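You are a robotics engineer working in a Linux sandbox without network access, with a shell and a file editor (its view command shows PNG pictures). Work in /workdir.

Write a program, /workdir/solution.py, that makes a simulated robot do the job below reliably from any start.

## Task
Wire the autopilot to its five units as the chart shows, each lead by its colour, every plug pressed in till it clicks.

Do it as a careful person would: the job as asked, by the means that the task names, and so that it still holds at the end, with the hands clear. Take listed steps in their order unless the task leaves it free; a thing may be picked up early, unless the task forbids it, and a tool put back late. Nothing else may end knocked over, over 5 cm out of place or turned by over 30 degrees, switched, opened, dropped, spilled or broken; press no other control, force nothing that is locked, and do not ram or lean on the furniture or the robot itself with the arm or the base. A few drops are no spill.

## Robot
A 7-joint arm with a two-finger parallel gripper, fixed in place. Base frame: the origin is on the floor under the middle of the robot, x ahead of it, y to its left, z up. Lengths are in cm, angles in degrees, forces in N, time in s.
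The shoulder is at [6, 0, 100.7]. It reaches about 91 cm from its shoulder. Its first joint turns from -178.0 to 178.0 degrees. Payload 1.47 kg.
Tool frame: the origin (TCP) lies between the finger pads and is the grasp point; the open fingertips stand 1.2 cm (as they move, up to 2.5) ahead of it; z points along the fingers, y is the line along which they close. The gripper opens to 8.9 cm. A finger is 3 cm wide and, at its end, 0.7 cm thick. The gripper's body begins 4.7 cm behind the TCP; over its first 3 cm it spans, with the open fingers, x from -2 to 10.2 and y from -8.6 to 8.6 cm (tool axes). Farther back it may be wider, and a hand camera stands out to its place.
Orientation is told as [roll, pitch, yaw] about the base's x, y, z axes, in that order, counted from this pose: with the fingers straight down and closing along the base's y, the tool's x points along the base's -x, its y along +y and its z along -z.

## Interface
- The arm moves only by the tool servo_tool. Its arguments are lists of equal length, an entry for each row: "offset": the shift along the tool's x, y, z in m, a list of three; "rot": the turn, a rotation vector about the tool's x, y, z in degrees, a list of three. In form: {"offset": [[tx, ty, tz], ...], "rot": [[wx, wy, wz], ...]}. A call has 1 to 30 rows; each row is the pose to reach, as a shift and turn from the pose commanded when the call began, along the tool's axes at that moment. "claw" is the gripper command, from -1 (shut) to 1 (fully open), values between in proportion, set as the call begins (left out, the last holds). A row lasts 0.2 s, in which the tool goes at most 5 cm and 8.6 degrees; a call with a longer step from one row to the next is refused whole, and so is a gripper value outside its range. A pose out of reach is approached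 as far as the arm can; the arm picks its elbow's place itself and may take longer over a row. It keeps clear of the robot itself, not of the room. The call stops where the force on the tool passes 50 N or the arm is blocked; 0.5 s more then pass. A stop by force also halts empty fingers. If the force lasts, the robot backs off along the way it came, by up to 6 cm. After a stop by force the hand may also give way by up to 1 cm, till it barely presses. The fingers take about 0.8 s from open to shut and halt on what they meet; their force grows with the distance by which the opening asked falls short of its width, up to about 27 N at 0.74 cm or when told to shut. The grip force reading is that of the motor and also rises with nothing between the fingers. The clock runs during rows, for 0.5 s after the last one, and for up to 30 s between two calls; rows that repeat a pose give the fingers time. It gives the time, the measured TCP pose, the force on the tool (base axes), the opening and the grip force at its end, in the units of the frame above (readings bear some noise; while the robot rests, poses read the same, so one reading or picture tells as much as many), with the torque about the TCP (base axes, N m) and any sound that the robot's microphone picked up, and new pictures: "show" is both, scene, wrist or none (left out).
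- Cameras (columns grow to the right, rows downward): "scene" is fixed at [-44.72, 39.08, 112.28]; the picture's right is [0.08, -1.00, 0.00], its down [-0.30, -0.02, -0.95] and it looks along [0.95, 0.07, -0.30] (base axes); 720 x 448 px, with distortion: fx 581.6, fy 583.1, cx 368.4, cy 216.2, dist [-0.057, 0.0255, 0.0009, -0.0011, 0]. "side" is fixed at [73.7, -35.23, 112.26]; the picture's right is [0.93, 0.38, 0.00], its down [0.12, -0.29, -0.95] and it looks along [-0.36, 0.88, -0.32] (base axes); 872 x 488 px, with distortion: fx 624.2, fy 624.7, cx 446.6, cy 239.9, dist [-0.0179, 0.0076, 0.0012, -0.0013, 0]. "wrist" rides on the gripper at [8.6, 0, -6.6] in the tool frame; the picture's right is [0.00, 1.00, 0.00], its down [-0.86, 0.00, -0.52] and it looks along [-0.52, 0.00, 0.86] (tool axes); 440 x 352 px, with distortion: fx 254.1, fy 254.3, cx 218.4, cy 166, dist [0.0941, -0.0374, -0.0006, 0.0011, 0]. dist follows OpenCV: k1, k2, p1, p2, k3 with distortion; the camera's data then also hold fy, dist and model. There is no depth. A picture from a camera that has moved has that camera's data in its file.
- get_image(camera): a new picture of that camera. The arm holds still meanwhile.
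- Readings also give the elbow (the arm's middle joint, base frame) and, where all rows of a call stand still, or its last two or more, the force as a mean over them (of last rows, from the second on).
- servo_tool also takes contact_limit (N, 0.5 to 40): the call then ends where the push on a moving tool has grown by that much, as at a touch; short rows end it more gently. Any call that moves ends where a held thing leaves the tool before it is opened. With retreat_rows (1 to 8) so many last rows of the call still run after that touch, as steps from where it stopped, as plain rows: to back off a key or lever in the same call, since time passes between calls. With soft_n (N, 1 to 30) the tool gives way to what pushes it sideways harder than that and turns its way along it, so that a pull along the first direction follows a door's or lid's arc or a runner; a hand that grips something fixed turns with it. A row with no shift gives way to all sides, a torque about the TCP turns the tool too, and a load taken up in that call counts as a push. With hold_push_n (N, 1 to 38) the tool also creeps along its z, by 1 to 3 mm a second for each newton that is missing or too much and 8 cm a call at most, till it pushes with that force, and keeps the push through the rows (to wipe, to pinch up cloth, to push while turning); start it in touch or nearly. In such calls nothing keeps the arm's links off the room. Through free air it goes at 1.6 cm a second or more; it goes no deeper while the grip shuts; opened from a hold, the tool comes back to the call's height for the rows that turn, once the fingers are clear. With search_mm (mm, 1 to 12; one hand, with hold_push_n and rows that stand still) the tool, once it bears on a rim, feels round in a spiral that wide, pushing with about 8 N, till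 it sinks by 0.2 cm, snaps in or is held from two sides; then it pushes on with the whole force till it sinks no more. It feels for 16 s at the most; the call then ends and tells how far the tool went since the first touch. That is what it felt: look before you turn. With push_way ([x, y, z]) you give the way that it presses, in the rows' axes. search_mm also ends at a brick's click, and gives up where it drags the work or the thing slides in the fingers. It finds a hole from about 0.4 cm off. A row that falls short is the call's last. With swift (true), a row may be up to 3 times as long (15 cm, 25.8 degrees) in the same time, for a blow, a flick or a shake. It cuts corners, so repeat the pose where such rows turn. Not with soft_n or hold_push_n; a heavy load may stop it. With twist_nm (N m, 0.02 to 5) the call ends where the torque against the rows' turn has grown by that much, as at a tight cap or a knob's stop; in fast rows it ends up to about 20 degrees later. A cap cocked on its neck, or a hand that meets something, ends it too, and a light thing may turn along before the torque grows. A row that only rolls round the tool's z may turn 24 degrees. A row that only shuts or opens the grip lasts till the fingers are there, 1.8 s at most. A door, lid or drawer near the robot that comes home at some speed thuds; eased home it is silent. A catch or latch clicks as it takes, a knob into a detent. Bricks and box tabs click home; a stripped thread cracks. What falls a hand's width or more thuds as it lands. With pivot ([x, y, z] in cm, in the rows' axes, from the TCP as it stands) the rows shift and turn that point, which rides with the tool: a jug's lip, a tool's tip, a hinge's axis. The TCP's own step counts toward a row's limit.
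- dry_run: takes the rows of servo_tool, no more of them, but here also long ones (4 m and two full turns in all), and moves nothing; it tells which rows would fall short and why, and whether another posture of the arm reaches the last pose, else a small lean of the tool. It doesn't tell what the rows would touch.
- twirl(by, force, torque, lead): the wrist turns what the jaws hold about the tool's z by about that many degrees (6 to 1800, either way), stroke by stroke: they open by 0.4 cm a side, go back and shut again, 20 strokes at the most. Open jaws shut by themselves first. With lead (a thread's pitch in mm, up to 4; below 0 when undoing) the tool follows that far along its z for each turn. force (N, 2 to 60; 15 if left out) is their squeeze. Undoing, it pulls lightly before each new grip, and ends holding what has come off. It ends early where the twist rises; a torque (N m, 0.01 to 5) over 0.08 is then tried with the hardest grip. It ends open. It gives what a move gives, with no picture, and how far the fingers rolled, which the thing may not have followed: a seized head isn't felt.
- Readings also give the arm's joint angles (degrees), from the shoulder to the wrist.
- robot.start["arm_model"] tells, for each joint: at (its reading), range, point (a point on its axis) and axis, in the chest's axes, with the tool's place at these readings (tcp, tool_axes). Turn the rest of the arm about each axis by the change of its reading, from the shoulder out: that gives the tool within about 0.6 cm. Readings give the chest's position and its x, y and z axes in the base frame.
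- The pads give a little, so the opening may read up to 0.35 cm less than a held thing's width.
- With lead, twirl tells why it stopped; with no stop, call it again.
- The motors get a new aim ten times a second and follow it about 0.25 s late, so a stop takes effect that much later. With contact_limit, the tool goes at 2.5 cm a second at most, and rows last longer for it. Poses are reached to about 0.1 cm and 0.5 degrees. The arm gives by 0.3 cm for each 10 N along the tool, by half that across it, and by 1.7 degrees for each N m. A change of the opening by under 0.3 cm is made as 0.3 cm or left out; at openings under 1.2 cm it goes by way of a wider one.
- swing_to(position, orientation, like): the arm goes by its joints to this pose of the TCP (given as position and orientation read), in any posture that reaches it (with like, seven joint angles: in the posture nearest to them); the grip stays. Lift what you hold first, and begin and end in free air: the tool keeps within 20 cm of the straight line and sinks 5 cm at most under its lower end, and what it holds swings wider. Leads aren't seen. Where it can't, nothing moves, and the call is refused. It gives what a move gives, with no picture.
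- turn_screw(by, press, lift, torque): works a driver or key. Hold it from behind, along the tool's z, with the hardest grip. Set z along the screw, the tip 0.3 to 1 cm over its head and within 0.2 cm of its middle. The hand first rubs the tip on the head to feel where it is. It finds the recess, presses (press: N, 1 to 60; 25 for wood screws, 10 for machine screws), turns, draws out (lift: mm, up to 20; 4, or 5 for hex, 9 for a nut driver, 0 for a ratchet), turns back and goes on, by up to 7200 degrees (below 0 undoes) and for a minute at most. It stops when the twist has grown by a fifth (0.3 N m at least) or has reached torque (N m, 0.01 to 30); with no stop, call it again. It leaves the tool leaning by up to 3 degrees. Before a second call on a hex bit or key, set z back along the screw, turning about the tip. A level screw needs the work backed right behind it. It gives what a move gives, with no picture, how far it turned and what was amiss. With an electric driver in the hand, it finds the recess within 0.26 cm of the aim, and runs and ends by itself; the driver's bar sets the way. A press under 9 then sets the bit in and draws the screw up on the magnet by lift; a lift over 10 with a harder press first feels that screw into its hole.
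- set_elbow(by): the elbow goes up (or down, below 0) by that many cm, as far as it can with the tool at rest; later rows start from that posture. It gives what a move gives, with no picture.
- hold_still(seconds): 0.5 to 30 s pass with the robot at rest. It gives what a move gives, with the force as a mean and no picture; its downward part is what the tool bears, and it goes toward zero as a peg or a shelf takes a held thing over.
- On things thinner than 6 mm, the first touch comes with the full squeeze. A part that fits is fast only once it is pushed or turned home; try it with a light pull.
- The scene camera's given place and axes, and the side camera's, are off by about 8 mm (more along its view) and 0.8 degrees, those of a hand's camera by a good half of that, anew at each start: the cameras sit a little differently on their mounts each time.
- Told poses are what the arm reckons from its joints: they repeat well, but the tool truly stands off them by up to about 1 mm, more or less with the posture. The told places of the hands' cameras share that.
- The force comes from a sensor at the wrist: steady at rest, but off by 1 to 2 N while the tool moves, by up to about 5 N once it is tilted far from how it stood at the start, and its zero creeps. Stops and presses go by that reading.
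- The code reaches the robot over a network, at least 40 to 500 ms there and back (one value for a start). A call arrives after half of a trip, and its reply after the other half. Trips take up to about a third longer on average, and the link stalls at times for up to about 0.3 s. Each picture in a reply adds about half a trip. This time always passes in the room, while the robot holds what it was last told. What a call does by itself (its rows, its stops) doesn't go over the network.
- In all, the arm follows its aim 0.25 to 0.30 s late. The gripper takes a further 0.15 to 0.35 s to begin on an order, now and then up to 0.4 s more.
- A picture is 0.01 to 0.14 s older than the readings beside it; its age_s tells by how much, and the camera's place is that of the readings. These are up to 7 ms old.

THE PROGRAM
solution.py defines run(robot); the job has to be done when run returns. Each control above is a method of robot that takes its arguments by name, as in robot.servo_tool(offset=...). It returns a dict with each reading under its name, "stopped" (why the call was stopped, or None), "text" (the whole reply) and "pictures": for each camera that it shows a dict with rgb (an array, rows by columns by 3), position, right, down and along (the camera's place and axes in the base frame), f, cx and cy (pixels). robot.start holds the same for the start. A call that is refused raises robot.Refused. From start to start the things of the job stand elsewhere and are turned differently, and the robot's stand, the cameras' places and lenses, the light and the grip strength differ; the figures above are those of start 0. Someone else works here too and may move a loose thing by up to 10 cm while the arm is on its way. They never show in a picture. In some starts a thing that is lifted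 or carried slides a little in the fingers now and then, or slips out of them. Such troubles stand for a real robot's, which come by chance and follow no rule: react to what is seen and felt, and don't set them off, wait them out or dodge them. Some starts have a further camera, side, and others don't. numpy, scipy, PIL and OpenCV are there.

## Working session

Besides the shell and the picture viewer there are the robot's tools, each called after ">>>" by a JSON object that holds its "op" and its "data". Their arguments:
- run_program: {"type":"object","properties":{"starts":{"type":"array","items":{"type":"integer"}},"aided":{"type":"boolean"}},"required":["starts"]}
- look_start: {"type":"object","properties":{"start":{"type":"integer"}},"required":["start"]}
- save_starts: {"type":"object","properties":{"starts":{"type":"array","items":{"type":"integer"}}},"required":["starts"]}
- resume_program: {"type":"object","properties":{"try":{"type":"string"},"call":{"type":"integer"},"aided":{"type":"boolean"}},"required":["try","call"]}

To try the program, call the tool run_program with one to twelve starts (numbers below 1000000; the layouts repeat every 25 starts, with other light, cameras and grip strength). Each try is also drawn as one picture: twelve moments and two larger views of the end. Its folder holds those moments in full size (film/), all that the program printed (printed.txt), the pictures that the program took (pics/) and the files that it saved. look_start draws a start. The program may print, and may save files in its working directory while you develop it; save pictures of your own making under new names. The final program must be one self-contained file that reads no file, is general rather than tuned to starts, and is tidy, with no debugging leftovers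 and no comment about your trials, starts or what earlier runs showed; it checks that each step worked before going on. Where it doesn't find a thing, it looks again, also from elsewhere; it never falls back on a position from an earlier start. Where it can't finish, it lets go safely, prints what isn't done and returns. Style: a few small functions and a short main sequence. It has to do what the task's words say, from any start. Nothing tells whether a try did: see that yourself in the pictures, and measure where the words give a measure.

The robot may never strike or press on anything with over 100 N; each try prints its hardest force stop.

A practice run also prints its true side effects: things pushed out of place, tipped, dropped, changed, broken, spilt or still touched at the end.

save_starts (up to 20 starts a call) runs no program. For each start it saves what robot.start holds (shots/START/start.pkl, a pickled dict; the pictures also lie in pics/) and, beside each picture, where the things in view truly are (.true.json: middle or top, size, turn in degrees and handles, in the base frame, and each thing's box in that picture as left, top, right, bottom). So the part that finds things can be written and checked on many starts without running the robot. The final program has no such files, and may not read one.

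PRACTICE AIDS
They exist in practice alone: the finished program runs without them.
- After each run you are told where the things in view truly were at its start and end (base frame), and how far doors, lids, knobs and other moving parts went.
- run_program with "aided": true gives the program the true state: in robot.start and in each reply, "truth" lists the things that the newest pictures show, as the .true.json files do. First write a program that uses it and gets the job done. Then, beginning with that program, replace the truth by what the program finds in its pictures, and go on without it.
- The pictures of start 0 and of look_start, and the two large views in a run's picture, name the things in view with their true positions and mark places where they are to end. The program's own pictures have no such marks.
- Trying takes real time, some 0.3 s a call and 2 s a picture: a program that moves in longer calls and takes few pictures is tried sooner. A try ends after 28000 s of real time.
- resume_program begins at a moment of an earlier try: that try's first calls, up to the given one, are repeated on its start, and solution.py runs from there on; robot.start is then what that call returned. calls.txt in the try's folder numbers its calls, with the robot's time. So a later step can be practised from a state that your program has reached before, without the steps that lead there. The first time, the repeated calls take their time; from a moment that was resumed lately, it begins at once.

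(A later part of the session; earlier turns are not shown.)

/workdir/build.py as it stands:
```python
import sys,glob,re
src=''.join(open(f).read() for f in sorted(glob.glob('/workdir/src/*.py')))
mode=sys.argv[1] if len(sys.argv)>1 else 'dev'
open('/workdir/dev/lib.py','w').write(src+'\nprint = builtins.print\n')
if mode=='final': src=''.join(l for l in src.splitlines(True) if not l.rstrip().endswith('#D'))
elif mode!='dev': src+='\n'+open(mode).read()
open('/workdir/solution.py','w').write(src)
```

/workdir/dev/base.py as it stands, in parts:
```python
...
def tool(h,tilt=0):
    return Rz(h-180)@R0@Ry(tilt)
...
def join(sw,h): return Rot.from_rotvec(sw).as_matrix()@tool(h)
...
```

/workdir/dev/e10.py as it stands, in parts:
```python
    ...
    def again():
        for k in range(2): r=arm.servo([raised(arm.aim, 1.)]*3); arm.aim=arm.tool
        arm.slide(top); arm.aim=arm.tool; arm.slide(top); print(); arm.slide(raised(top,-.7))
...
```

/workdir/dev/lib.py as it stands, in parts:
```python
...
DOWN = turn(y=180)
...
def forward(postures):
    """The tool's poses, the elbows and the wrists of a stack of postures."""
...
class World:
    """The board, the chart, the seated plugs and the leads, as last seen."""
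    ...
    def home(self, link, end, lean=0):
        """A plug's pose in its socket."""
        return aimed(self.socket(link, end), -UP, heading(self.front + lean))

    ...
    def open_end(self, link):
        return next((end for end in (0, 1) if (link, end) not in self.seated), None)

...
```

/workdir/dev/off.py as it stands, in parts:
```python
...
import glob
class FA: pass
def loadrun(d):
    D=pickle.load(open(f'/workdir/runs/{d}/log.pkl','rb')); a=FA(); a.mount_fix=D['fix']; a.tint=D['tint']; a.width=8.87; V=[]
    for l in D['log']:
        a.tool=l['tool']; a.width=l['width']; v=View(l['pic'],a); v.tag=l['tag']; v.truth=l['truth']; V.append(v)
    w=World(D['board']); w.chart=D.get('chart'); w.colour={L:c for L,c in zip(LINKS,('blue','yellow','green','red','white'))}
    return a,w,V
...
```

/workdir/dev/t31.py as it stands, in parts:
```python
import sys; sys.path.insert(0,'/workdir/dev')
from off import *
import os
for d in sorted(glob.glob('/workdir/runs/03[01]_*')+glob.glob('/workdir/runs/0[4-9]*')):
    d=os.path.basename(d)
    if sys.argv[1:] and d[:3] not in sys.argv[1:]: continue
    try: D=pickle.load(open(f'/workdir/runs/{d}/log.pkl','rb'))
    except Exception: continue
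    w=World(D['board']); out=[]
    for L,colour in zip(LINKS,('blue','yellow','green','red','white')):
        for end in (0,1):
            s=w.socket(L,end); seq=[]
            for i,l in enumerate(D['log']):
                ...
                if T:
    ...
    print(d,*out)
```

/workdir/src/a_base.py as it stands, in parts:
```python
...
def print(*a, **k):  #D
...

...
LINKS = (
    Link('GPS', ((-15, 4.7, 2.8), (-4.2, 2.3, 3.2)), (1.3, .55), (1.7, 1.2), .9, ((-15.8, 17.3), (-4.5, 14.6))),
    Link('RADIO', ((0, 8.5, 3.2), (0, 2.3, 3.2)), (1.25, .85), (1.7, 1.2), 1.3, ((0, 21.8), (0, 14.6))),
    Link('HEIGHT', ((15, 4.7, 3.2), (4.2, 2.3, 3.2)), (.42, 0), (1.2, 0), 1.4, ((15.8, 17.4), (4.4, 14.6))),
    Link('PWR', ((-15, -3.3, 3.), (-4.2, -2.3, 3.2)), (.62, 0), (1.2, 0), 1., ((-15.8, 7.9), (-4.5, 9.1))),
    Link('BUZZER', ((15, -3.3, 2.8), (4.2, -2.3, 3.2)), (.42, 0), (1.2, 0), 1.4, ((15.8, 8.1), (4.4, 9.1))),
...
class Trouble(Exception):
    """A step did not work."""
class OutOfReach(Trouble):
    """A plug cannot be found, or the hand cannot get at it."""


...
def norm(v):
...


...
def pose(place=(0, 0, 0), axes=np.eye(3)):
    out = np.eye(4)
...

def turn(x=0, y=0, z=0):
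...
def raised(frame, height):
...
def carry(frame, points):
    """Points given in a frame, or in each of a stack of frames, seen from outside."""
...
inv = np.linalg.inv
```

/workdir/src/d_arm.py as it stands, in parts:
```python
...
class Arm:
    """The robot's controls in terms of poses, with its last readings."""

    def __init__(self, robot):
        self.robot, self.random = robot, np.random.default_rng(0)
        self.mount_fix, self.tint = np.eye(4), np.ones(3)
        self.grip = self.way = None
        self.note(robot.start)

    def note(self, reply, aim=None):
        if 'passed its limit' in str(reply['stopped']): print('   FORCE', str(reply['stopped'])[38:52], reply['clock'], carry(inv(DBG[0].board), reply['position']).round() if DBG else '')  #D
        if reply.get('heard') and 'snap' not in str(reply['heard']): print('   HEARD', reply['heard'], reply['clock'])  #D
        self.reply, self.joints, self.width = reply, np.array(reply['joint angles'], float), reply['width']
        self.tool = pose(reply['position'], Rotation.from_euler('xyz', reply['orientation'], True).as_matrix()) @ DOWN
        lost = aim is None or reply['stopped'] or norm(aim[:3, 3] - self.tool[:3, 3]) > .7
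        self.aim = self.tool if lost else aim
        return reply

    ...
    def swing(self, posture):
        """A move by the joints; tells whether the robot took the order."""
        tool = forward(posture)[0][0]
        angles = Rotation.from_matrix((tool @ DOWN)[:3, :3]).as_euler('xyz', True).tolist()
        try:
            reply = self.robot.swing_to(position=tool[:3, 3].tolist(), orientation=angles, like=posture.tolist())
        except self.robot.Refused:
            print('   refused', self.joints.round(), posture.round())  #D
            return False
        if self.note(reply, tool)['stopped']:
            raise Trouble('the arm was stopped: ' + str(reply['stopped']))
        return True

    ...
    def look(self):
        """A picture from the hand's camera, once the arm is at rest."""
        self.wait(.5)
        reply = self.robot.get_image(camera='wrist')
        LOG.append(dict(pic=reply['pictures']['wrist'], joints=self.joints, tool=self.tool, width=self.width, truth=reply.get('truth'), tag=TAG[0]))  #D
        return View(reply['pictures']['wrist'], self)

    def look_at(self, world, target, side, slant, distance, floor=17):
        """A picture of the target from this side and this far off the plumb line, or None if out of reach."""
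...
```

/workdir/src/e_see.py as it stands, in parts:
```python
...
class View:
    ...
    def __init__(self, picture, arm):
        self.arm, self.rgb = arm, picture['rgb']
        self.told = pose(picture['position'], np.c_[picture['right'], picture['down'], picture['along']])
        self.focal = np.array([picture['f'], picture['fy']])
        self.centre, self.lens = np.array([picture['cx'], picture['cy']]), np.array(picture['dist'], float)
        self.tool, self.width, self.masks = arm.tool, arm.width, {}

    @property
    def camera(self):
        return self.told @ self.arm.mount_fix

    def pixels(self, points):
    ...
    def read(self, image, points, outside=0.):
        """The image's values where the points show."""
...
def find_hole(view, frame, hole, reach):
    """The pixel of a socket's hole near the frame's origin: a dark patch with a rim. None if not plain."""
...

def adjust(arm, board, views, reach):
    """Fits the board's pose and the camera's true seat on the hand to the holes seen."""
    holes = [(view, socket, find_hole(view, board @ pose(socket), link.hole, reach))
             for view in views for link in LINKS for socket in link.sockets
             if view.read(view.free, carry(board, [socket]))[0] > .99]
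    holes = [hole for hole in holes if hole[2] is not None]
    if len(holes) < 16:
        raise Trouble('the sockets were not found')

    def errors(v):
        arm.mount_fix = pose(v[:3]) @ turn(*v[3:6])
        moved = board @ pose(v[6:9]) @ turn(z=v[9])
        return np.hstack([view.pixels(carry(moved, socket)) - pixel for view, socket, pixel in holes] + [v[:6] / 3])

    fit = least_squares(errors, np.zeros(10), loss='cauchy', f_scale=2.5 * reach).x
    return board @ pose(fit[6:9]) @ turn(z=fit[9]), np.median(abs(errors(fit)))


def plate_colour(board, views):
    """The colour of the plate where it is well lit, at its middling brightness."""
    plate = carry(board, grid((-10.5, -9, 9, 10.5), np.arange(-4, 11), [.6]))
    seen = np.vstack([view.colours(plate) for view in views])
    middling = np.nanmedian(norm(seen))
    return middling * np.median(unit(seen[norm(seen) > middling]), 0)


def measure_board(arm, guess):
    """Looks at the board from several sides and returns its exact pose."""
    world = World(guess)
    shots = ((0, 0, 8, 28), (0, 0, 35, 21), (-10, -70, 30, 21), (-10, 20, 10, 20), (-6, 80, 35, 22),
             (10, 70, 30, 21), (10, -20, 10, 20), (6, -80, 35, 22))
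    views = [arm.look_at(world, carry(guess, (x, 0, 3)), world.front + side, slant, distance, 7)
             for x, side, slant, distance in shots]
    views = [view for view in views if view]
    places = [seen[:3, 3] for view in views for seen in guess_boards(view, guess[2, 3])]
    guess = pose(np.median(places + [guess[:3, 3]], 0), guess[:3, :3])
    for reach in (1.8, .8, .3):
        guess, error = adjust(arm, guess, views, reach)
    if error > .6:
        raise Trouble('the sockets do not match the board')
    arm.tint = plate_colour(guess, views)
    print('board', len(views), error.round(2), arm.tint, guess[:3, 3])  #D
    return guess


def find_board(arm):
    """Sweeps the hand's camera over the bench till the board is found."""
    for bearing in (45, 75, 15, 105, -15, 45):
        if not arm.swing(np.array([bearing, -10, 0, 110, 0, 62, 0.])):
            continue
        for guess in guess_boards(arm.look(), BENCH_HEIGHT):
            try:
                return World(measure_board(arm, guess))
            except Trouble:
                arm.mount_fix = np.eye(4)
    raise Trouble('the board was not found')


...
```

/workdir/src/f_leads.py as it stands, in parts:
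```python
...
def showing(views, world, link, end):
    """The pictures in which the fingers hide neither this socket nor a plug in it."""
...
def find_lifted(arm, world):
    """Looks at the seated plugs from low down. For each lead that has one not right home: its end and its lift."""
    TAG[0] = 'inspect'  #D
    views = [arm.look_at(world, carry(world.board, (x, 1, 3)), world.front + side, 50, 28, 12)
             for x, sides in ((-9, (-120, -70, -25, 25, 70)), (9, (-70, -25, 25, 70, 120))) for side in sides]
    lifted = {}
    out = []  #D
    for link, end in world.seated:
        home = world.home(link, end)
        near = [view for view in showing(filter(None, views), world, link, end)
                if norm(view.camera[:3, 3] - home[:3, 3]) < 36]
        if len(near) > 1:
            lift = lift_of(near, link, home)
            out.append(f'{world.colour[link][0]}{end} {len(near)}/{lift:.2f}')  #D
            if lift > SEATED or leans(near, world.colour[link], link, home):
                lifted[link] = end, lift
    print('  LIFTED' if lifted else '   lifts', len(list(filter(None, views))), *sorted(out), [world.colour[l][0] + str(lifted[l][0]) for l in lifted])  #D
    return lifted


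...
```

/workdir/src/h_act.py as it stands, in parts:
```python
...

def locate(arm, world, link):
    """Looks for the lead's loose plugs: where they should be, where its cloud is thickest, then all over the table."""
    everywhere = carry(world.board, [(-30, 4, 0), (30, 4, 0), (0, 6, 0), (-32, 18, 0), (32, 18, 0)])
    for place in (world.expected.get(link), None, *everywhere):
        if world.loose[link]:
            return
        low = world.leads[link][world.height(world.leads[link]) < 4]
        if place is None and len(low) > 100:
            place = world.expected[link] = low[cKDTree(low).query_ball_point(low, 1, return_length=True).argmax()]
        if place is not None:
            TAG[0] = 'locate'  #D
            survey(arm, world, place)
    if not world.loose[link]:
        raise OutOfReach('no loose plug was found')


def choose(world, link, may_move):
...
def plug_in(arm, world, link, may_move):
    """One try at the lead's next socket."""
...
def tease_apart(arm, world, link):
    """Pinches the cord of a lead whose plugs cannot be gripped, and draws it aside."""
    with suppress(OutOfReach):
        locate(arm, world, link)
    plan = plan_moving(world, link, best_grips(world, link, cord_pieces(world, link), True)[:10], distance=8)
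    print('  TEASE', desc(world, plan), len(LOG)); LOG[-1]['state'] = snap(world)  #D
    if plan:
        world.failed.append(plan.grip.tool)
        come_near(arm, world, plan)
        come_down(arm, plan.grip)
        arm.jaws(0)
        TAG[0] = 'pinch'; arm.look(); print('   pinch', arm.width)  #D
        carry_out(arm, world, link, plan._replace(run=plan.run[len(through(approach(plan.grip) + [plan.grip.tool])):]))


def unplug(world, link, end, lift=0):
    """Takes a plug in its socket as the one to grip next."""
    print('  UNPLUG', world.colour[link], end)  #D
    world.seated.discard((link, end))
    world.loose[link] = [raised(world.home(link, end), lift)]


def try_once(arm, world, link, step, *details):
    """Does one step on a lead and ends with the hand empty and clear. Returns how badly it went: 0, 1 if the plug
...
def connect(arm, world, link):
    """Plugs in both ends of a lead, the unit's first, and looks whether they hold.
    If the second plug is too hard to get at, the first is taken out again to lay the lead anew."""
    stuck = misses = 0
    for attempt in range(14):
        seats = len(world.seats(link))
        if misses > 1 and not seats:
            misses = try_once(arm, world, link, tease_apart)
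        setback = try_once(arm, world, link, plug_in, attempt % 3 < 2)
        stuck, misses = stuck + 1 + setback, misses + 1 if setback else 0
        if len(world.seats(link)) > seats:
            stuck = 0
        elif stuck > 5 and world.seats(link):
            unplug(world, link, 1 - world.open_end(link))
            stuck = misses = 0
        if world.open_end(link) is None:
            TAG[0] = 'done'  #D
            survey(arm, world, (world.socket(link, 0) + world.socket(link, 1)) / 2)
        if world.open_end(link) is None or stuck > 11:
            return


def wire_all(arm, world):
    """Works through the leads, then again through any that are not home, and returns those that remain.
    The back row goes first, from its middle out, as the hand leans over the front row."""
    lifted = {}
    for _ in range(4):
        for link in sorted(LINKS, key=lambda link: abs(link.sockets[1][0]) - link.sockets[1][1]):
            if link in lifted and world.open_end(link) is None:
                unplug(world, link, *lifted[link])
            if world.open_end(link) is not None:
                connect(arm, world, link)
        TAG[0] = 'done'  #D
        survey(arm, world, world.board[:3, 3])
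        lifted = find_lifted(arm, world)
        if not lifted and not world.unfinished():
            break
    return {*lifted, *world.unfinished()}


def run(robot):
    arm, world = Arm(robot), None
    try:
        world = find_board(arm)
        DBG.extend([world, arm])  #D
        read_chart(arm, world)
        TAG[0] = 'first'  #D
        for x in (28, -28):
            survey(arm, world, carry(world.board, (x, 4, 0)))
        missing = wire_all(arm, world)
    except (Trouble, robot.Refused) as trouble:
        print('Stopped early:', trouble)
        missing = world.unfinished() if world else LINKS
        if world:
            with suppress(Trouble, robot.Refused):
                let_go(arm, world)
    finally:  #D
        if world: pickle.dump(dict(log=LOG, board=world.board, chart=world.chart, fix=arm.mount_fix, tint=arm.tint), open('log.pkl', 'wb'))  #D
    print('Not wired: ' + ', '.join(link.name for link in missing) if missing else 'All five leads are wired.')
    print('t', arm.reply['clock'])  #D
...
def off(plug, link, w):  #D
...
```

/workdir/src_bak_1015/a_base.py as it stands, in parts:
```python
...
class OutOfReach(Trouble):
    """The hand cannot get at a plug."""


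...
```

```bash
cd /workdir && python3 - <<'E'
import re
def sub(f,a,b,n=1):
    s=open(f).read(); assert s.count(a)>=1,(f,a); assert n!=1 or s.count(a)==1,(f,a,s.count(a)); open(f,'w').write(s.replace(a,b))
f='src/d_arm.py'
sub(f,"""    \"\"\"The robot's controls in terms of poses, with its last readings.\"\"\"
""","""    \"\"\"The robot's controls in terms of poses, with its last readings.
    zero: what the joints' readings lack; mount_fix: how the camera sits off its told place; tint: its colour cast.\"\"\"
""")
sub(f,"self.mount_fix, self.tint = np.eye(4), np.ones(3)","self.zero, self.mount_fix, self.tint = np.zeros(7), np.eye(4), np.ones(3)")
sub(f,"""    def note(self, reply, aim=None):
""","""    def drift(self, reply):
        \"\"\"What takes the poses told in a reply to the true ones.\"\"\"
        told, true = forward(reply['joint angles'] + np.outer((0, 1), self.zero))[0]
        return true @ inv(told)

    def note(self, reply, aim=None):
""")
sub(f,"""        self.reply, self.joints, self.width = reply, np.array(reply['joint angles'], float), reply['width']
        self.tool = pose(reply['position'], Rotation.from_euler('xyz', reply['orientation'], True).as_matrix()) @ DOWN
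""","""        self.reply, self.joints, self.width = reply, reply['joint angles'] + self.zero, reply['width']
        axes = Rotation.from_euler('xyz', reply['orientation'], True).as_matrix()
        self.tool = self.drift(reply) @ pose(reply['position'], axes) @ DOWN
""")
sub(f,"""        tool = forward(posture)[0][0]
        angles = Rotation.from_matrix((tool @ DOWN)[:3, :3]).as_euler('xyz', True).tolist()
        try:
            reply = self.robot.swing_to(position=tool[:3, 3].tolist(), orientation=angles, like=posture.tolist())
""","""        tool, told = forward([posture, posture - self.zero])[0]
        angles = Rotation.from_matrix((told @ DOWN)[:3, :3]).as_euler('xyz', True).tolist()
        try:
            reply = self.robot.swing_to(position=told[:3, 3].tolist(), orientation=angles, like=posture.tolist())
""")
sub(f,"joints=self.joints, tool=self.tool","joints=np.array(self.reply['joint angles']), tool=self.tool")
f='src/e_see.py'
sub(f,"self.arm, self.rgb = arm, picture['rgb']","self.arm, self.reply, self.rgb = arm, arm.reply, picture['rgb']")
sub(f,"""arm.tool, arm.width, {}

    @property
    def camera(self):
        return self.told @ self.arm.mount_fix
""","""arm.tool, arm.width, {}
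        self.place_camera()

    def place_camera(self):
        self.camera = self.arm.drift(self.reply) @ self.told @ self.arm.mount_fix
""")
s=open(f).read()
i=s.index('def adjust'); j=s.index('def plate_colour')
s=s[:i]+'''def find_holes(view, board, reach):
    """The sockets that a picture shows plainly, each as its place on the board and its pixel."""
    found = [(socket, find_hole(view, board @ pose(socket), link.hole, reach)) for link in LINKS
             for socket in link.sockets if view.read(view.free, carry(board, [socket]))[0] > .99]
    return np.reshape([(*socket, *pixel) for socket, pixel in found if pixel is not None], (-1, 5))


def adjust(arm, board, views, reach):
    """Fits the board's pose, the camera's seat on the hand and the joints' zeros to the holes seen."""
    holes = [find_holes(view, board, reach) for view in views]
    if len(np.vstack(holes)) < 16:
        raise Trouble('the sockets were not found')

    def errors(v):
        arm.mount_fix, arm.zero, moved = pose(v[:3]) @ turn(*v[3:6]), v[10:], board @ pose(v[6:9]) @ turn(z=v[9])
        for view in views:
            view.place_camera()
        misses = [view.pixels(carry(moved, seen[:, :3])) - seen[:, 3:] for view, seen in zip(views, holes)]
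        return np.r_[np.vstack(misses).ravel(), v[:6] / 3, v[10:] * 3]

    fit = least_squares(errors, np.zeros(17), loss='cauchy', f_scale=2.5 * reach).x
    return board @ pose(fit[6:9]) @ turn(z=fit[9]), np.median(abs(errors(fit)))


def look_round(arm, world):
    """Pictures of the sockets from low down and from many sides."""
    views = [arm.look_at(world, carry(world.board, (x, 1, 3)), world.front + side, 50, 28, 12)
             for x, sides in ((-9, (-120, -70, -25, 25, 70)), (9, (-70, -25, 25, 70, 120))) for side in sides]
    return [view for view in views if view]


'''+s[j:]
open(f,'w').write(s)
sub(f,"""    for reach in (1.8, .8, .3):
        guess, error = adjust(arm, guess, views, reach)
    if error > .6:
        raise Trouble('the sockets do not match the board')
    arm.tint = plate_colour(guess, views)
    print('board', len(views), error.round(2), arm.tint, guess[:3, 3])  #D
""","""    for reach in (1.8, .8):
        guess, error = adjust(arm, guess, views, reach)
    if error > .8:
        raise Trouble('the sockets do not match the board')
    arm.tint = plate_colour(guess, views)
    print('board', len(views), error.round(2), arm.tint, guess[:3, 3], arm.zero)  #D
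    views += look_round(arm, World(guess))
    for reach in (.6, .3):
        guess, error = adjust(arm, guess, views, reach)
    print('board', len(views), error.round(2), arm.tint, guess[:3, 3], arm.zero)  #D
""")
sub(f,"                arm.mount_fix = np.eye(4)\n","                arm.zero, arm.mount_fix = np.zeros(7), np.eye(4)\n")
f='src/f_leads.py'
sub(f,"""    views = [arm.look_at(world, carry(world.board, (x, 1, 3)), world.front + side, 50, 28, 12)
             for x, sides in ((-9, (-120, -70, -25, 25, 70)), (9, (-70, -25, 25, 70, 120))) for side in sides]
    lifted = {}
""","""    views, lifted = look_round(arm, world), {}
""")
sub(f,"""        near = [view for view in showing(filter(None, views), world, link, end)
                if norm(view.camera[:3, 3] - home[:3, 3]) < 36]
""","""        near = [view for view in showing(views, world, link, end) if norm(view.camera[:3, 3] - home[:3, 3]) < 36]
""")
sub(f,"len(list(filter(None, views)))","len(views)")
f='src/h_act.py'
sub(f,"fix=arm.mount_fix, tint","zero=arm.zero, fix=arm.mount_fix, tint")
sub(f,'''    """Looks for the lead's loose plugs: where they should be, where its cloud is thickest, then all over the table."""
''','''    """Looks for the lead's loose plugs: where they should be, where its cloud is thickest, then all over the table.
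    A plug that shows nowhere may have been left standing in its socket."""
''')
sub(f,"""    if not world.loose[link]:
        raise OutOfReach('no loose plug was found')
""","""    if not world.loose[link]:
        print('  NOPLUG')  #D
        world.loose[link] = [raised(world.home(link, world.open_end(link)), .4)]
""")
sub(f,"""    with suppress(OutOfReach):
        locate(arm, world, link)
""","""    locate(arm, world, link)
""")
sub(f,'''def unplug(world, link, end, lift=0):
    """Takes a plug in its socket as the one to grip next."""
    print('  UNPLUG', world.colour[link], end)  #D
    world.seated.discard((link, end))
    world.loose[link] = [raised(world.home(link, end), lift)]
''','''def plug_anew(arm, world, link, end, lift=0):
    """Takes a plug out of its socket and plugs it in again. One that the hand cannot get at is left as it is."""
    print('  UNPLUG', world.colour[link], end)  #D
    world.seated.remove((link, end))
    world.loose[link] = [raised(world.home(link, end), lift)]
    try:
        plug_in(arm, world, link, False)
    finally:
        if not arm.grip:
            world.seated.add((link, end))
''')
sub(f,"""            unplug(world, link, 1 - world.open_end(link))
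""","""            try_once(arm, world, link, plug_anew, 1 - world.open_end(link))
""")
sub(f,"""    for _ in range(4):
        for link in sorted(LINKS, key=lambda link: abs(link.sockets[1][0]) - link.sockets[1][1]):
            if link in lifted and world.open_end(link) is None:
                unplug(world, link, *lifted[link])
""","""    for rounds_left in (3, 2, 1, 0):
        for link in sorted(LINKS, key=lambda link: abs(link.sockets[1][0]) - link.sockets[1][1]):
            if link in lifted and rounds_left and world.open_end(link) is None:
                try_once(arm, world, link, plug_anew, *lifted[link])
""")
sub('src/a_base.py',"A plug cannot be found, or the hand cannot get at it.","The hand cannot get at a plug.")
sub('dev/off.py',"class FA: pass","class FA:\n    zero=np.zeros(7); drift=Arm.drift; reply={'joint angles':np.zeros(7)}; mount_fix=np.eye(4)")
sub('dev/off.py',"a.width=8.87; V=[]","a.zero=D.get('zero',np.zeros(7)); a.width=8.87; V=[]")
sub('dev/off.py',"a.tool=l['tool']; a.width","a.reply={'joint angles':l.get('joints',np.zeros(7))}; a.tool=l['tool']; a.width")
E
python3 build.py; cd dev; cat > t64.py <<'E'
from off import *
import os,time
from multiprocessing import Pool
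def one(d):
    a,w,V=loadrun(d); t=time.time(); a.mount_fix=np.eye(4); [v.place_camera() for v in V]
    g=w.board@pose((.8,-.7,0))@turn(z=2); vs=V[1:9]; out=[]
    for reach in (1.8,.8): g,e=adjust(a,g,vs,reach); out.append(e.round(2))
    vs+=[v for v in V if v.tag=='inspect']
    for reach in (.6,.3): g,e=adjust(a,g,vs,reach); out.append(e.round(2))
    return f"{d} {out} {a.zero} {g[:3,3]} {time.time()-t:.0f}s"
with Pool(4) as p: print('\n'.join(p.map(one,[os.path.basename(d) for d in sorted(glob.glob('/workdir/runs/053_*'))])))
E
python3 t64.py
```

```text
053_start246 [np.float64(0.07), np.float64(0.07), np.float64(0.09), np.float64(0.09)] [ 0.   -0.01  0.04 -0.01  0.07 -0.07 -0.  ] [42.04 23.59 73.04] 8s
053_start267 [np.float64(0.06), np.float64(0.07), np.float64(0.11), np.float64(0.11)] [-0.   -0.04 -0.1   0.07 -0.09 -0.07 -0.01] [45.55 27.18 73.02] 8s
053_start304 [np.float64(0.07), np.float64(0.06), np.float64(0.09), np.float64(0.08)] [-0.    0.12 -0.02 -0.04 -0.04 -0.01  0.  ] [42.01 30.6  73.03] 8s
053_start311 [np.float64(0.06), np.float64(0.07), np.float64(0.11), np.float64(0.12)] [ 0.   -0.06 -0.03 -0.07  0.09  0.1  -0.01] [45.6  34.23 73.02] 8s
053_start314 [np.float64(0.09), np.float64(0.07), np.float64(0.08), np.float64(0.08)] [ 0.   -0.03 -0.08  0.01  0.26 -0.11 -0.01] [38.5  27.07 73.04] 4s
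```

```bash
cd /workdir && python3 build.py && sed -i "/TAG\[0\] = 'grip'; arm.look()/d; /TAG\[0\] = 'hover'; arm.look()/d; /print('   hover'/d; s/print('   grip', arm.width, (inv(grip.tool) @ arm.tool)\[:3, 3\], off.*/print('   grip', arm.width)/" solution.py && diff solution.py dev/lib.py | head -20; cat sm.sh
```

```text
1347c1347,1348
<     print('   grip', arm.width)
---
>     TAG[0] = 'grip'; arm.look()  #D
>     print('   grip', arm.width, (inv(grip.tool) @ arm.tool)[:3, 3], off(arm.tool @ arm.grip.held, link, world))  #D
1448a1450,1451
>     TAG[0] = 'hover'; arm.look()  #D
>     print('   hover', arm.width, off(arm.tool @ arm.grip.held, link, world))  #D
1630a1634,1635
> 
> print = builtins.print
#!/bin/bash
for d in /workdir/runs/$1_start*; do echo "== $(basename $d) $(tail -2 $d/dbg.txt | tr '\n' ' ') plans $(grep -c ' plan ' $d/dbg.txt)"; awk '/ plan /{p=substr($1,1,1) $2} /TROUBLE|HEARD|UNSEATED|LIFTED|HOLE|UNPLUG|FORCE|jammed|rise stopped|refused|BYFEEL|TEASE|Traceback|Error|Stopped/{k=($1=="TROUBLE")? $3" "$4" "$5" "$6 : ($1=="HEARD"||$1=="UNSEATED")? $1" "$2 : $1; c[p":"k]++} END{for(k in c) print k" x"c[k]}' $d/dbg.txt | sort | tr '\n' ';'; echo; done
```

>>> {"op": "run_program", "data": {"starts": [314,304,306,311,313,319], "aided": true}}

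```text
start 314: the program ran to its end; ended at 1772 s after 780 calls; force stops 0; side effects: none; picture: runs/054_start314/film.png
truly, at the start (base frame, cm): red lead middle [11.1, 46.5, 73.3]; red plug middle [15.3, 38.5, 73.6], turned -138.0 degrees; red plug middle [18.6, 41.5, 73.6], turned -138.0 degrees; blue lead middle [16.4, 55.7, 73.3]; blue plug middle [20.3, 47.6, 73.6], turned -140.0 degrees; blue plug middle [23.7, 50.4, 73.6], turned -140.0 degrees; yellow lead middle [23.1, 64.5, 73.3]; yellow plug middle [26.8, 56.1, 73.6], turned -142.0 degrees; yellow plug middle [30.2, 58.9, 73.6], turned -142.0 degrees; green lead middle [67.4, 9.1, 73.3]; green plug middle [58.6, 11.9, 73.6], turned 59.0 degrees; green plug middle [60.9, 15.7, 73.6], turned 59.0 degrees; white lead middle [59.1, 0.7, 73.3]; white plug middle [50.7, 4.6, 73.6], turned 51.0 degrees; white plug middle [53.5, 8.1, 73.6], turned 51.0 degrees; wiring chart middle [55.2, 41.4, 87.5], turned -46.0 degrees
truly, at the end (base frame, cm): red lead middle [31.9, 32.5, 78.5]; red plug middle [33.9, 28.4, 77.1], turned 128.0 degrees; red plug middle [25.5, 35.4, 76.8], turned 111.0 degrees; blue lead middle [37.2, 38.1, 81.5]; blue plug middle [37.2, 31.7, 77.1], turned 136.0 degrees; blue plug middle [31.2, 41.1, 76.7], turned 135.0 degrees; yellow lead middle [46.2, 30.0, 80.5]; yellow plug middle [44.5, 33.2, 76.9], turned 135.0 degrees; yellow plug middle [40.1, 28.8, 76.9], turned -44.0 degrees; green lead middle [49.0, 23.4, 81.3]; green plug middle [52.4, 19.9, 76.8], turned -179.0 degrees; green plug middle [43.1, 25.8, 76.8], turned 37.0 degrees; white lead middle [46.6, 19.9, 81.3]; white plug middle [39.8, 22.5, 76.8], turned -173.0 degrees; white plug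 middle [46.7, 14.2, 76.4], turned 155.0 degrees; wiring chart middle [55.2, 41.4, 87.5], turned -46.0 degrees

start 304: the program ran to its end; ended at 2009 s after 957 calls; force stops 0; side effects: none; picture: runs/054_start304/film.png
truly, at the start (base frame, cm): red lead middle [14.3, 49.3, 73.3]; red plug middle [19.4, 41.9, 73.6], turned -132.0 degrees; red plug middle [22.3, 45.2, 73.6], turned -132.0 degrees; blue lead middle [19.1, 58.6, 73.3]; blue plug middle [23.3, 50.7, 73.6], turned -138.0 degrees; blue plug middle [26.6, 53.6, 73.6], turned -138.0 degrees; yellow lead middle [31.8, 66.9, 73.3]; yellow plug middle [34.2, 58.0, 73.6], turned -151.0 degrees; yellow plug middle [38.0, 60.2, 73.6], turned -151.0 degrees; green lead middle [73.9, 16.2, 73.3]; green plug middle [64.7, 16.8, 73.6], turned 73.0 degrees; green plug middle [66.0, 21.0, 73.6], turned 73.0 degrees; white lead middle [65.4, 7.1, 73.3]; white plug middle [56.8, 10.4, 73.6], turned 55.0 degrees; white plug middle [59.3, 14.1, 73.6], turned 55.0 degrees
truly, at the end (base frame, cm): red lead middle [36.0, 36.0, 79.5]; red plug middle [37.4, 32.1, 77.0], turned 143.0 degrees; red plug middle [29.1, 39.0, 76.8], turned 74.0 degrees; blue lead middle [40.6, 41.7, 80.9]; blue plug middle [40.7, 35.3, 77.1], turned 135.0 degrees; blue plug middle [34.7, 44.6, 76.7], turned 135.0 degrees; yellow lead middle [49.4, 35.1, 83.4]; yellow plug middle [48.0, 36.7, 76.9], turned 135.0 degrees; yellow plug middle [43.6, 32.3, 76.8], turned 135.0 degrees; green lead middle [51.5, 27.4, 83.7]; green plug middle [55.9, 23.4, 76.8], turned 167.0 degrees; green plug middle [46.6, 29.3, 76.8], turned -14.0 degrees; white lead middle [49.8, 23.9, 81.8]; white plug middle [43.3,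 26.1, 76.8], turned 144.0 degrees; white plug middle [50.3, 17.8, 76.4], turned 151.0 degrees; wiring chart middle [64.1, 39.0, 87.5], turned -48.0 degrees

start 306: the program ran to its end; ended at 1232 s after 718 calls; force stops 1, the hardest at 50 N; side effects: none; picture: runs/054_start306/film.png
truly, at the start (base frame, cm): red lead middle [12.0, 57.9, 73.3]; red plug middle [17.0, 50.4, 73.6], turned -133.0 degrees; red plug middle [19.9, 53.6, 73.6], turned -133.0 degrees; blue lead middle [20.6, 64.3, 73.3]; blue plug middle [25.2, 56.5, 73.6], turned -135.0 degrees; blue plug middle [28.3, 59.6, 73.6], turned -135.0 degrees; yellow lead middle [29.5, 74.4, 73.3]; yellow plug middle [31.4, 65.4, 73.6], turned -154.0 degrees; yellow plug middle [35.3, 67.3, 73.6], turned -154.0 degrees; green lead middle [74.1, 18.7, 73.3]; green plug middle [66.8, 24.2, 73.6], turned 39.0 degrees; green plug middle [70.2, 27.0, 73.6], turned 39.0 degrees; white lead middle [63.6, 10.0, 73.3]; white plug middle [55.1, 13.3, 73.6], turned 55.0 degrees; white plug middle [57.5, 16.9, 73.6], turned 55.0 degrees
truly, at the end (base frame, cm): red lead middle [35.8, 44.5, 81.5]; red plug middle [37.4, 39.1, 77.0], turned 173.0 degrees; red plug middle [29.1, 46.0, 76.8], turned 91.0 degrees; blue lead middle [40.0, 48.7, 83.0]; blue plug middle [40.7, 42.4, 77.0], turned 135.0 degrees; blue plug middle [34.7, 51.7, 76.7], turned 135.0 degrees; yellow lead middle [47.6, 45.0, 79.8]; yellow plug middle [48.0, 43.8, 76.9], turned 135.0 degrees; yellow plug middle [43.6, 39.4, 76.9], turned 135.0 degrees; green lead middle [53.3, 35.8, 82.2]; green plug middle [55.9, 30.5, 76.8], turned 165.0 degrees; green plug middle [46.6, 36.4, 76.8], turned 112.0 degrees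; white lead middle [49.0, 31.5, 81.1]; white plug middle [43.3, 33.2, 76.8], turned 170.0 degrees; white plug middle [50.3, 24.8, 76.4], turned 170.0 degrees; wiring chart middle [55.6, 63.4, 87.5], turned -49.0 degrees

start 311: the program ran to its end; ended at 3681 s after 1990 calls; force stops 0; side effects: none; picture: runs/054_start311/film.png
truly, at the start (base frame, cm): red lead middle [14.0, 55.8, 73.3]; red plug middle [20.4, 49.4, 73.6], turned -121.0 degrees; red plug middle [22.7, 53.2, 73.6], turned -121.0 degrees; blue lead middle [21.6, 64.1, 73.3]; blue plug middle [26.0, 56.2, 73.6], turned -136.0 degrees; blue plug middle [29.2, 59.2, 73.6], turned -136.0 degrees; yellow lead middle [28.4, 63.5, 73.3]; yellow plug middle [34.9, 56.7, 73.6], turned -107.0 degrees; yellow plug middle [36.2, 60.9, 73.6], turned -107.0 degrees; green lead middle [77.3, 19.5, 73.3]; green plug middle [72.8, 27.6, 73.6], turned 15.0 degrees; green plug middle [77.1, 28.7, 73.6], turned 15.0 degrees; white lead middle [63.2, 6.1, 73.3]; white plug middle [58.6, 14.1, 73.6], turned 17.0 degrees; white plug middle [62.8, 15.3, 73.6], turned 17.0 degrees; wiring chart middle [59.1, 57.4, 87.5], turned -51.0 degrees
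truly, at the end (base frame, cm): red lead middle [38.0, 42.3, 81.7]; red plug middle [40.9, 35.5, 77.0], turned 173.0 degrees; red plug middle [32.6, 42.5, 76.8], turned 89.0 degrees; blue lead middle [42.5, 44.2, 83.7]; blue plug middle [44.2, 38.8, 77.0], turned 136.0 degrees; blue plug middle [38.2, 48.1, 76.7], turned 135.0 degrees; yellow lead middle [50.0, 38.2, 78.6]; yellow plug middle [51.6, 40.2, 76.9], turned 136.0 degrees; yellow plug middle [47.2, 35.8, 76.9], turned 136.0 degrees; green lead middle [56.5, 28.7, 80.2]; green plug middle [50.2, 32.9, 76.9], turned 91.0 degrees; green plug middle [59.5, 26.9, 76.8], turned 41.0 degrees; white lead middle [52.6, 27.9, 81.5]; white plug middle [46.9, 29.6, 76.8], turned 176.0 degrees; white plug middle [53.8, 21.3, 76.4], turned 149.0 degrees; wiring chart middle [59.1, 57.4, 87.5], turned -51.0 degrees

start 313: the program ran to its end; ended at 1502 s after 735 calls; force stops 0; side effects: none; picture: runs/054_start313/film.png
truly, at the start (base frame, cm): red lead middle [8.0, 38.8, 73.3]; red plug middle [14.2, 32.2, 73.6], turned -123.0 degrees; red plug middle [16.6, 35.9, 73.6], turned -123.0 degrees; blue lead middle [16.3, 45.4, 73.3]; blue plug middle [22.1, 38.5, 73.6], turned -126.0 degrees; blue plug middle [24.6, 42.1, 73.6], turned -126.0 degrees; yellow lead middle [21.1, 54.3, 73.3]; yellow plug middle [26.4, 46.8, 73.6], turned -130.0 degrees; yellow plug middle [29.3, 50.2, 73.6], turned -130.0 degrees; green lead middle [67.4, -1.3, 73.3]; green plug middle [58.8, 2.0, 73.6], turned 56.0 degrees; green plug middle [61.3, 5.6, 73.6], turned 56.0 degrees; white lead middle [57.8, -5.6, 73.3]; white plug middle [50.2, -0.3, 73.6], turned 42.0 degrees; white plug middle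 [53.5, 2.6, 73.6], turned 42.0 degrees; wiring chart middle [56.3, 37.2, 87.5], turned -51.0 degrees
truly, at the end (base frame, cm): red lead middle [29.1, 27.2, 81.8]; red plug middle [33.9, 21.4, 77.0], turned 38.0 degrees; red plug middle [25.5, 28.4, 76.8], turned 60.0 degrees; blue lead middle [35.1, 27.0, 79.2]; blue plug middle [37.1, 24.7, 77.1], turned -45.0 degrees; blue plug middle [31.2, 34.0, 76.6], turned 134.0 degrees; yellow lead middle [45.8, 25.1, 83.0]; yellow plug middle [44.5, 26.1, 76.9], turned 135.0 degrees; yellow plug middle [40.1, 21.7, 76.9], turned 134.0 degrees; green lead middle [48.7, 18.4, 81.7]; green plug middle [43.1, 18.7, 76.8], turned -129.0 degrees; green plug middle [52.4, 12.8, 76.8], turned -177.0 degrees; white lead middle [46.7, 12.9, 81.3]; white plug middle [39.8, 15.5, 76.8], turned -173.0 degrees; white plug middle [46.7, 7.2, 76.4], turned 150.0 degrees; wiring chart middle [56.3, 37.2, 87.5], turned -51.0 degrees

start 319: the program ran to its end; ended at 1628 s after 890 calls; force stops 0; side effects: none; picture: runs/054_start319/film.png
truly, at the start (base frame, cm): red lead middle [18.3, 54.1, 73.3]; red plug middle [23.7, 46.8, 73.6], turned -130.0 degrees; red plug middle [26.5, 50.2, 73.6], turned -130.0 degrees; blue lead middle [28.6, 55.9, 73.3]; blue plug middle [33.4, 48.3, 73.6], turned -133.0 degrees; blue plug middle [36.5, 51.5, 73.6], turned -133.0 degrees; yellow lead middle [38.3, 62.2, 73.3]; yellow plug middle [45.8, 56.8, 73.6], turned -112.0 degrees; yellow plug middle [47.4, 60.8, 73.6], turned -112.0 degrees; green lead middle [82.0, 14.1, 73.3]; green plug middle [72.8, 14.3, 73.6], turned 75.0 degrees; green plug middle [73.9, 18.5, 73.6], turned 75.0 degrees; white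 lead middle [76.1, 3.0, 73.3]; white plug middle [67.3, 5.6, 73.6], turned 60.0 degrees; white plug middle [69.5, 9.4, 73.6], turned 60.0 degrees; wiring chart middle [73.7, 42.6, 87.5], turned -51.0 degrees
truly, at the end (base frame, cm): red lead middle [41.4, 39.2, 81.4]; red plug middle [36.1, 38.9, 76.8], turned 179.0 degrees; red plug middle [44.5, 32.0, 77.0], turned -96.0 degrees; blue lead middle [47.9, 41.3, 81.9]; blue plug middle [47.7, 35.3, 77.0], turned 134.0 degrees; blue plug middle [41.8, 44.6, 76.6], turned 135.0 degrees; yellow lead middle [55.9, 35.8, 83.9]; yellow plug middle [55.1, 36.7, 76.9], turned 135.0 degrees; yellow plug middle [50.7, 32.3, 76.9], turned 135.0 degrees; green lead middle [58.1, 25.8, 83.7]; green plug middle [63.0, 23.4, 76.8], turned -125.0 degrees; green plug middle [53.7, 29.3, 76.8], turned 9.0 degrees; white lead middle [56.3, 23.9, 81.8]; white plug middle [57.3, 17.8, 76.4], turned -178.0 degrees; white plug middle [50.4, 26.1, 76.8], turned -84.0 degrees; wiring chart middle [73.7, 42.6, 87.5], turned -51.0 degrees
```

```bash
cd /workdir; ./sm.sh 054; grep -h -E "lifts|LIFTED|^board 1" runs/054_*/dbg.txt; for d in runs/054_*; do echo == $d; grep -B7 "TROUBLE the plug did not" $d/dbg.txt | grep -v -E "wind|^--" | cut -c1-150; done; cd dev; python3 t31.py 054
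```

```text
== 054_start304 All five leads are wired. t 2007.7  plans 14
g1:HOLE x1;w1:plug did not click x2;
== 054_start306 All five leads are wired. t 1231.6  plans 11
b0:HOLE x1;g1:HOLE x1;y0:FORCE x1;y0:HEARD thud x1;
== 054_start311 All five leads are wired. t 3680.9  plans 37
b1:BYFEEL x1;b1:refused x1;g0:HOLE x1;g0:TEASE x1;g0:grip missed the plug x2;g0:is in the way x1;g0:plug did not click x1;g1:HEARD pop x1;g1:HOLE x2;g1:UNSEATED g0 x1;g1:plug did not click x3;y0:BYFEEL x1;y0:HEARD pop x3;y0:HEARD thud x1;y0:plug did not click x2;y0:refused x1;y1:UNPLUG x3;y1:grip missed the plug x1;y1:is in the way x11;y1:jammed x3;
== 054_start313 All five leads are wired. t 1501.0  plans 12
b1:jammed x2;
== 054_start314 All five leads are wired. t 1770.6  plans 14
g0:HEARD thud x1;g0:HOLE x1;g0:arm was stopped: the x1;r0:arm was stopped: the x1;r1:BYFEEL x4;r1:refused x4;
== 054_start319 All five leads are wired. t 1628.0  plans 13
w1:HEARD pop x1;w1:LIFTED x1;w1:UNPLUG x1;w1:plug did not click x1;
board 16 0.08 [155.31 132.71  99.78] [42.03 30.63 73.04] [-0.    0.08 -0.02 -0.05 -0.05 -0.01 -0.  ]
   lifts 10 b0 5/0.08 b1 7/0.06 g0 5/-0.00 g1 7/0.02 r0 5/0.02 r1 8/0.04 w0 5/-0.00 w1 8/-0.02 y0 5/0.04 y1 10/-0.06 []
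board 16 0.1 [115.43 114.71 104.26] [41.94 37.81 73.01] [-0.    0.   -0.01 -0.01 -0.02 -0.03 -0.01]
   lifts 10 b0 5/0.08 b1 6/0.06 g0 5/-0.00 g1 6/0.04 r0 5/0.06 r1 7/0.04 w0 5/0.02 w1 7/0.04 y0 5/0.04 y1 8/-0.20 []
board 16 0.09 [108.62 104.12  87.29] [45.58 34.2  73.01] [ 0.   -0.03 -0.06 -0.07  0.09  0.12  0.01]
   lifts 10 b0 5/0.02 b1 8/0.04 g0 5/-0.00 g1 7/0.06 r0 5/0.02 r1 7/0.02 w0 5/-0.00 w1 8/-0.02 y0 5/0.04 []
   lifts 10 b0 5/0.04 b1 7/0.06 g0 5/-0.00 g1 7/0.06 r0 5/0.06 r1 6/0.04 w0 5/-0.00 w1 7/0.02 y0 6/0.06 y1 10/0.02 []
board 16 0.09 [150.55 151.94 136.24] [38.45 20.09 73.05] [ 0.   -0.    0.01  0.01 -0.01  0.   -0.01]
   lifts 10 b0 5/0.08 b1 7/-0.20 g0 5/-0.00 g1 7/0.04 r0 5/0.02 r1 6/0.02 w0 5/-0.00 w1 7/-0.02 y0 6/0.04 y1 10/-0.12 []
board 16 0.07 [129.4  119.47  99.58] [38.52 27.09 73.03] [ 0.   -0.03 -0.07 -0.02  0.26 -0.12 -0.01]
   lifts 10 b0 5/0.08 b1 6/0.14 g0 5/0.02 g1 7/0.04 r0 5/0.02 r1 7/0.04 w0 5/-0.02 w1 7/-0.02 y0 6/0.08 y1 10/-0.02 []
board 16 0.08 [103.37 108.59  99.76] [49.12 30.73 73.04] [-0.   -0.    0.01 -0.03 -0.02 -0.02 -0.  ]
  LIFTED 10 b0 5/0.08 b1 7/0.08 g0 5/0.02 g1 8/0.02 r0 5/0.04 r1 6/0.04 w0 5/-0.00 w1 8/0.20 y0 6/0.06 y1 10/0.02 ['w1']
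   lifts 10 b0 5/0.06 b1 7/0.06 g0 5/-0.00 g1 8/0.04 r0 5/0.02 r1 7/0.04 w0 5/-0.00 w1 8/0.08 y0 5/0.06 y1 10/-0.02 []
== runs/054_start304
white 1 plan c16 g7 a45B b0 w1.2 at[32  6] y5 dip0 roll0 move none t 1351.3 n 81
   ready 0.94 0.97 [-0.    0.   -0.05] true[-0.04 -0.15 -0.04] tilt 90 vs 90
   grip 1.12
   then c15 g7 a45B b0 w1.2 at[32  6] y5 dip0 roll0
   felt [-0.05 -0.08 -0.15 -0.22 -0.32 -0.42 -0.55 -0.58 -0.63 -0.61 -0.64 -0.68 -0.72 -0.71 -0.69]
   failed true[ 0.92  0.11 -0.34] tilt 32 vs 0
  TROUBLE the plug did not click t 1512.3
   felt [-0.09 -0.14 -0.09 -0.08 -0.07 -0.07 -0.52]
   press 22 False [-0.02 -0.01 -0.3 ] -0.65
   felt [-0.09 -0.14 -0.09 -0.08 -0.07 -0.07 -0.52 -0.52 -0.52 -0.52 -0.79 -0.07 -0.08 -0.07 -0.06 -0.08 -0.07 -0.06 -0.07 -0.05 -0.23 -0.58]
   press 22 False [-0.04 -0.01 -0.27] -0.6
   felt [-0.09 -0.14 -0.09 -0.08 -0.07 -0.07 -0.52 -0.52 -0.52 -0.52 -0.79 -0.07 -0.08 -0.07 -0.06 -0.08 -0.07 -0.06 -0.07 -0.05 -0.23 -0.58]
   failed true[ 0.04  0.06 -0.  ] tilt 7 vs 3
  TROUBLE the plug did not click t 1756.4
== runs/054_start306
== runs/054_start311
   ready 0.96 0.98 [ 0.   -0.03  0.02] true[-0.01 -0.05  0.03] tilt 90 vs 90
   grip 1.72
   then c24 g4 a55B b-1 w1.7 at[-23   9] y28 dip-0 roll0 rest[ 0 -1] y-109
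   felt [0.26 0.25 0.27 0.22 0.2  0.06]
   press 22 False [-0.4  -0.3  -0.22] -0.87
   felt [0.26 0.25 0.27 0.22 0.2  0.06]
   failed true[-0.01  0.02 -0.09] tilt 3 vs 3
  TROUBLE the plug did not click t 226.2
yellow 0 plan c36 g15 a28A b0 w1.2 at[-23   2] y83 dip-0 roll-0 rest[ 0 -1] y-131 move none t 354.1 n 37
   ready 0.91 0.98 [ 0.    0.17 -0.09] true[ 0.04 -0.19  0.16] tilt 90 vs 90
   grip 1.28
   then c34 g15 a28A b0 w1.2 at[-23   2] y79 dip-0 roll-0 rest[-2  0] y9
   HEARD thud 388.5
   felt [1.03]
   failed true[-0.13  0.01  1.  ] tilt 2 vs 0
  TROUBLE the plug did not click t 412.4
   ready 0.96 1.0 [ 0.   -0.01 -0.02] true[-0.01 -0.08  0.08] tilt 90 vs 90
   grip 1.21
   then c8 g2 a60B b-1 w1.2 at[27 14] y94 dip-0 roll-0 rest[31  5] y163
   felt [-0.03 -0.49]
   press 22 False [ 0.1   0.27 -0.4 ] -0.54
   felt [-0.03 -0.49 -0.49 -0.49 -0.49 -0.28 -0.33 -0.36 -0.39 -0.45 -0.47 -0.54 -0.6  -0.7  -0.79 -0.82 -0.87]
   failed true[ 0.72  0.03 -0.46] tilt 38 vs 0
  TROUBLE the plug did not click t 1869.8
green 1 plan c13 g9 a43A b-1 w1.2 at[13  7] y130 dip46 roll-0 move none t 2113.2 n 156
   ready 0.6 0.8 [-0.    0.2  -1.41] true[-0.03 -0.21  1.43] tilt 45 vs 44
   grip 1.16
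   then c13 g9 a43A b-1 w1.2 at[13  7] y130 dip46 roll-0
   felt [0.31 0.3  0.3  0.28 0.25 0.22 0.23 0.2  0.21 0.2  0.21 0.16 0.18 0.16 0.14 0.12 0.12 0.15 0.12 0.12]
   failed true[ 0.57 -0.04  0.23] tilt 21 vs 0
  TROUBLE the plug did not click t 2271.3
   put none
green 1 plan c6 g1 a35A b-1 w1.2 at[9 7] y-123 dip58 roll-20 move none t 2315.1 n 162
   grip 1.12
   then c6 g1 a35A b-1 w1.2 at[9 7] y-123 dip58 roll-20
   felt [ 0.17  0.12  0.06 -0.66]
   failed true[-0.03 -0.66  0.56] tilt 71 vs 0
  TROUBLE the plug did not click t 2383.7
green 1 plan c12 g5 a35A b-1 w1.2 at[5 2] y-123 dip16 roll0 move none t 2412.4 n 167
   ready 0.67 0.74 [-0.   -0.08 -0.9 ] true[0.04 0.25 1.05] tilt 73 vs 75
   grip 1.12
   then c11 g5 a35A b-1 w1.2 at[5 2] y-123 dip16 roll0
   felt [ 0.16  0.11  0.07  0.02  0.02 -0.01 -0.03 -0.04 -0.03 -0.06 -0.07 -0.11 -0.07 -0.1  -0.15 -0.19 -0.21 -0.21 -0.19 -0.21]
   failed true[0.77 0.02 0.19] tilt 40 vs 0
  TROUBLE the plug did not click t 2567.5
== runs/054_start313
== runs/054_start314
== runs/054_start319
   HEARD pop 1323.6
   felt [-0.53 -0.56 -0.79 -1.03]
   press 22 False [ 0.01  0.06 -0.73] -0.17
   press 25 False [ 0.09  0.03 -0.7 ] -0.2
   press 28 False [ 0.21  0.04 -0.66] -0.24
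   felt [-0.53 -0.56 -0.79 -1.03 -1.03 -1.03 -1.03 -1.73]
   failed true[ 1.51  0.02 -0.49] tilt 66 vs 0
  TROUBLE the plug did not click t 1393.5
054_start304
054_start306
054_start311
054_start313
054_start314
054_start319 w1:78:0.2/0,102:-0.0/0
```

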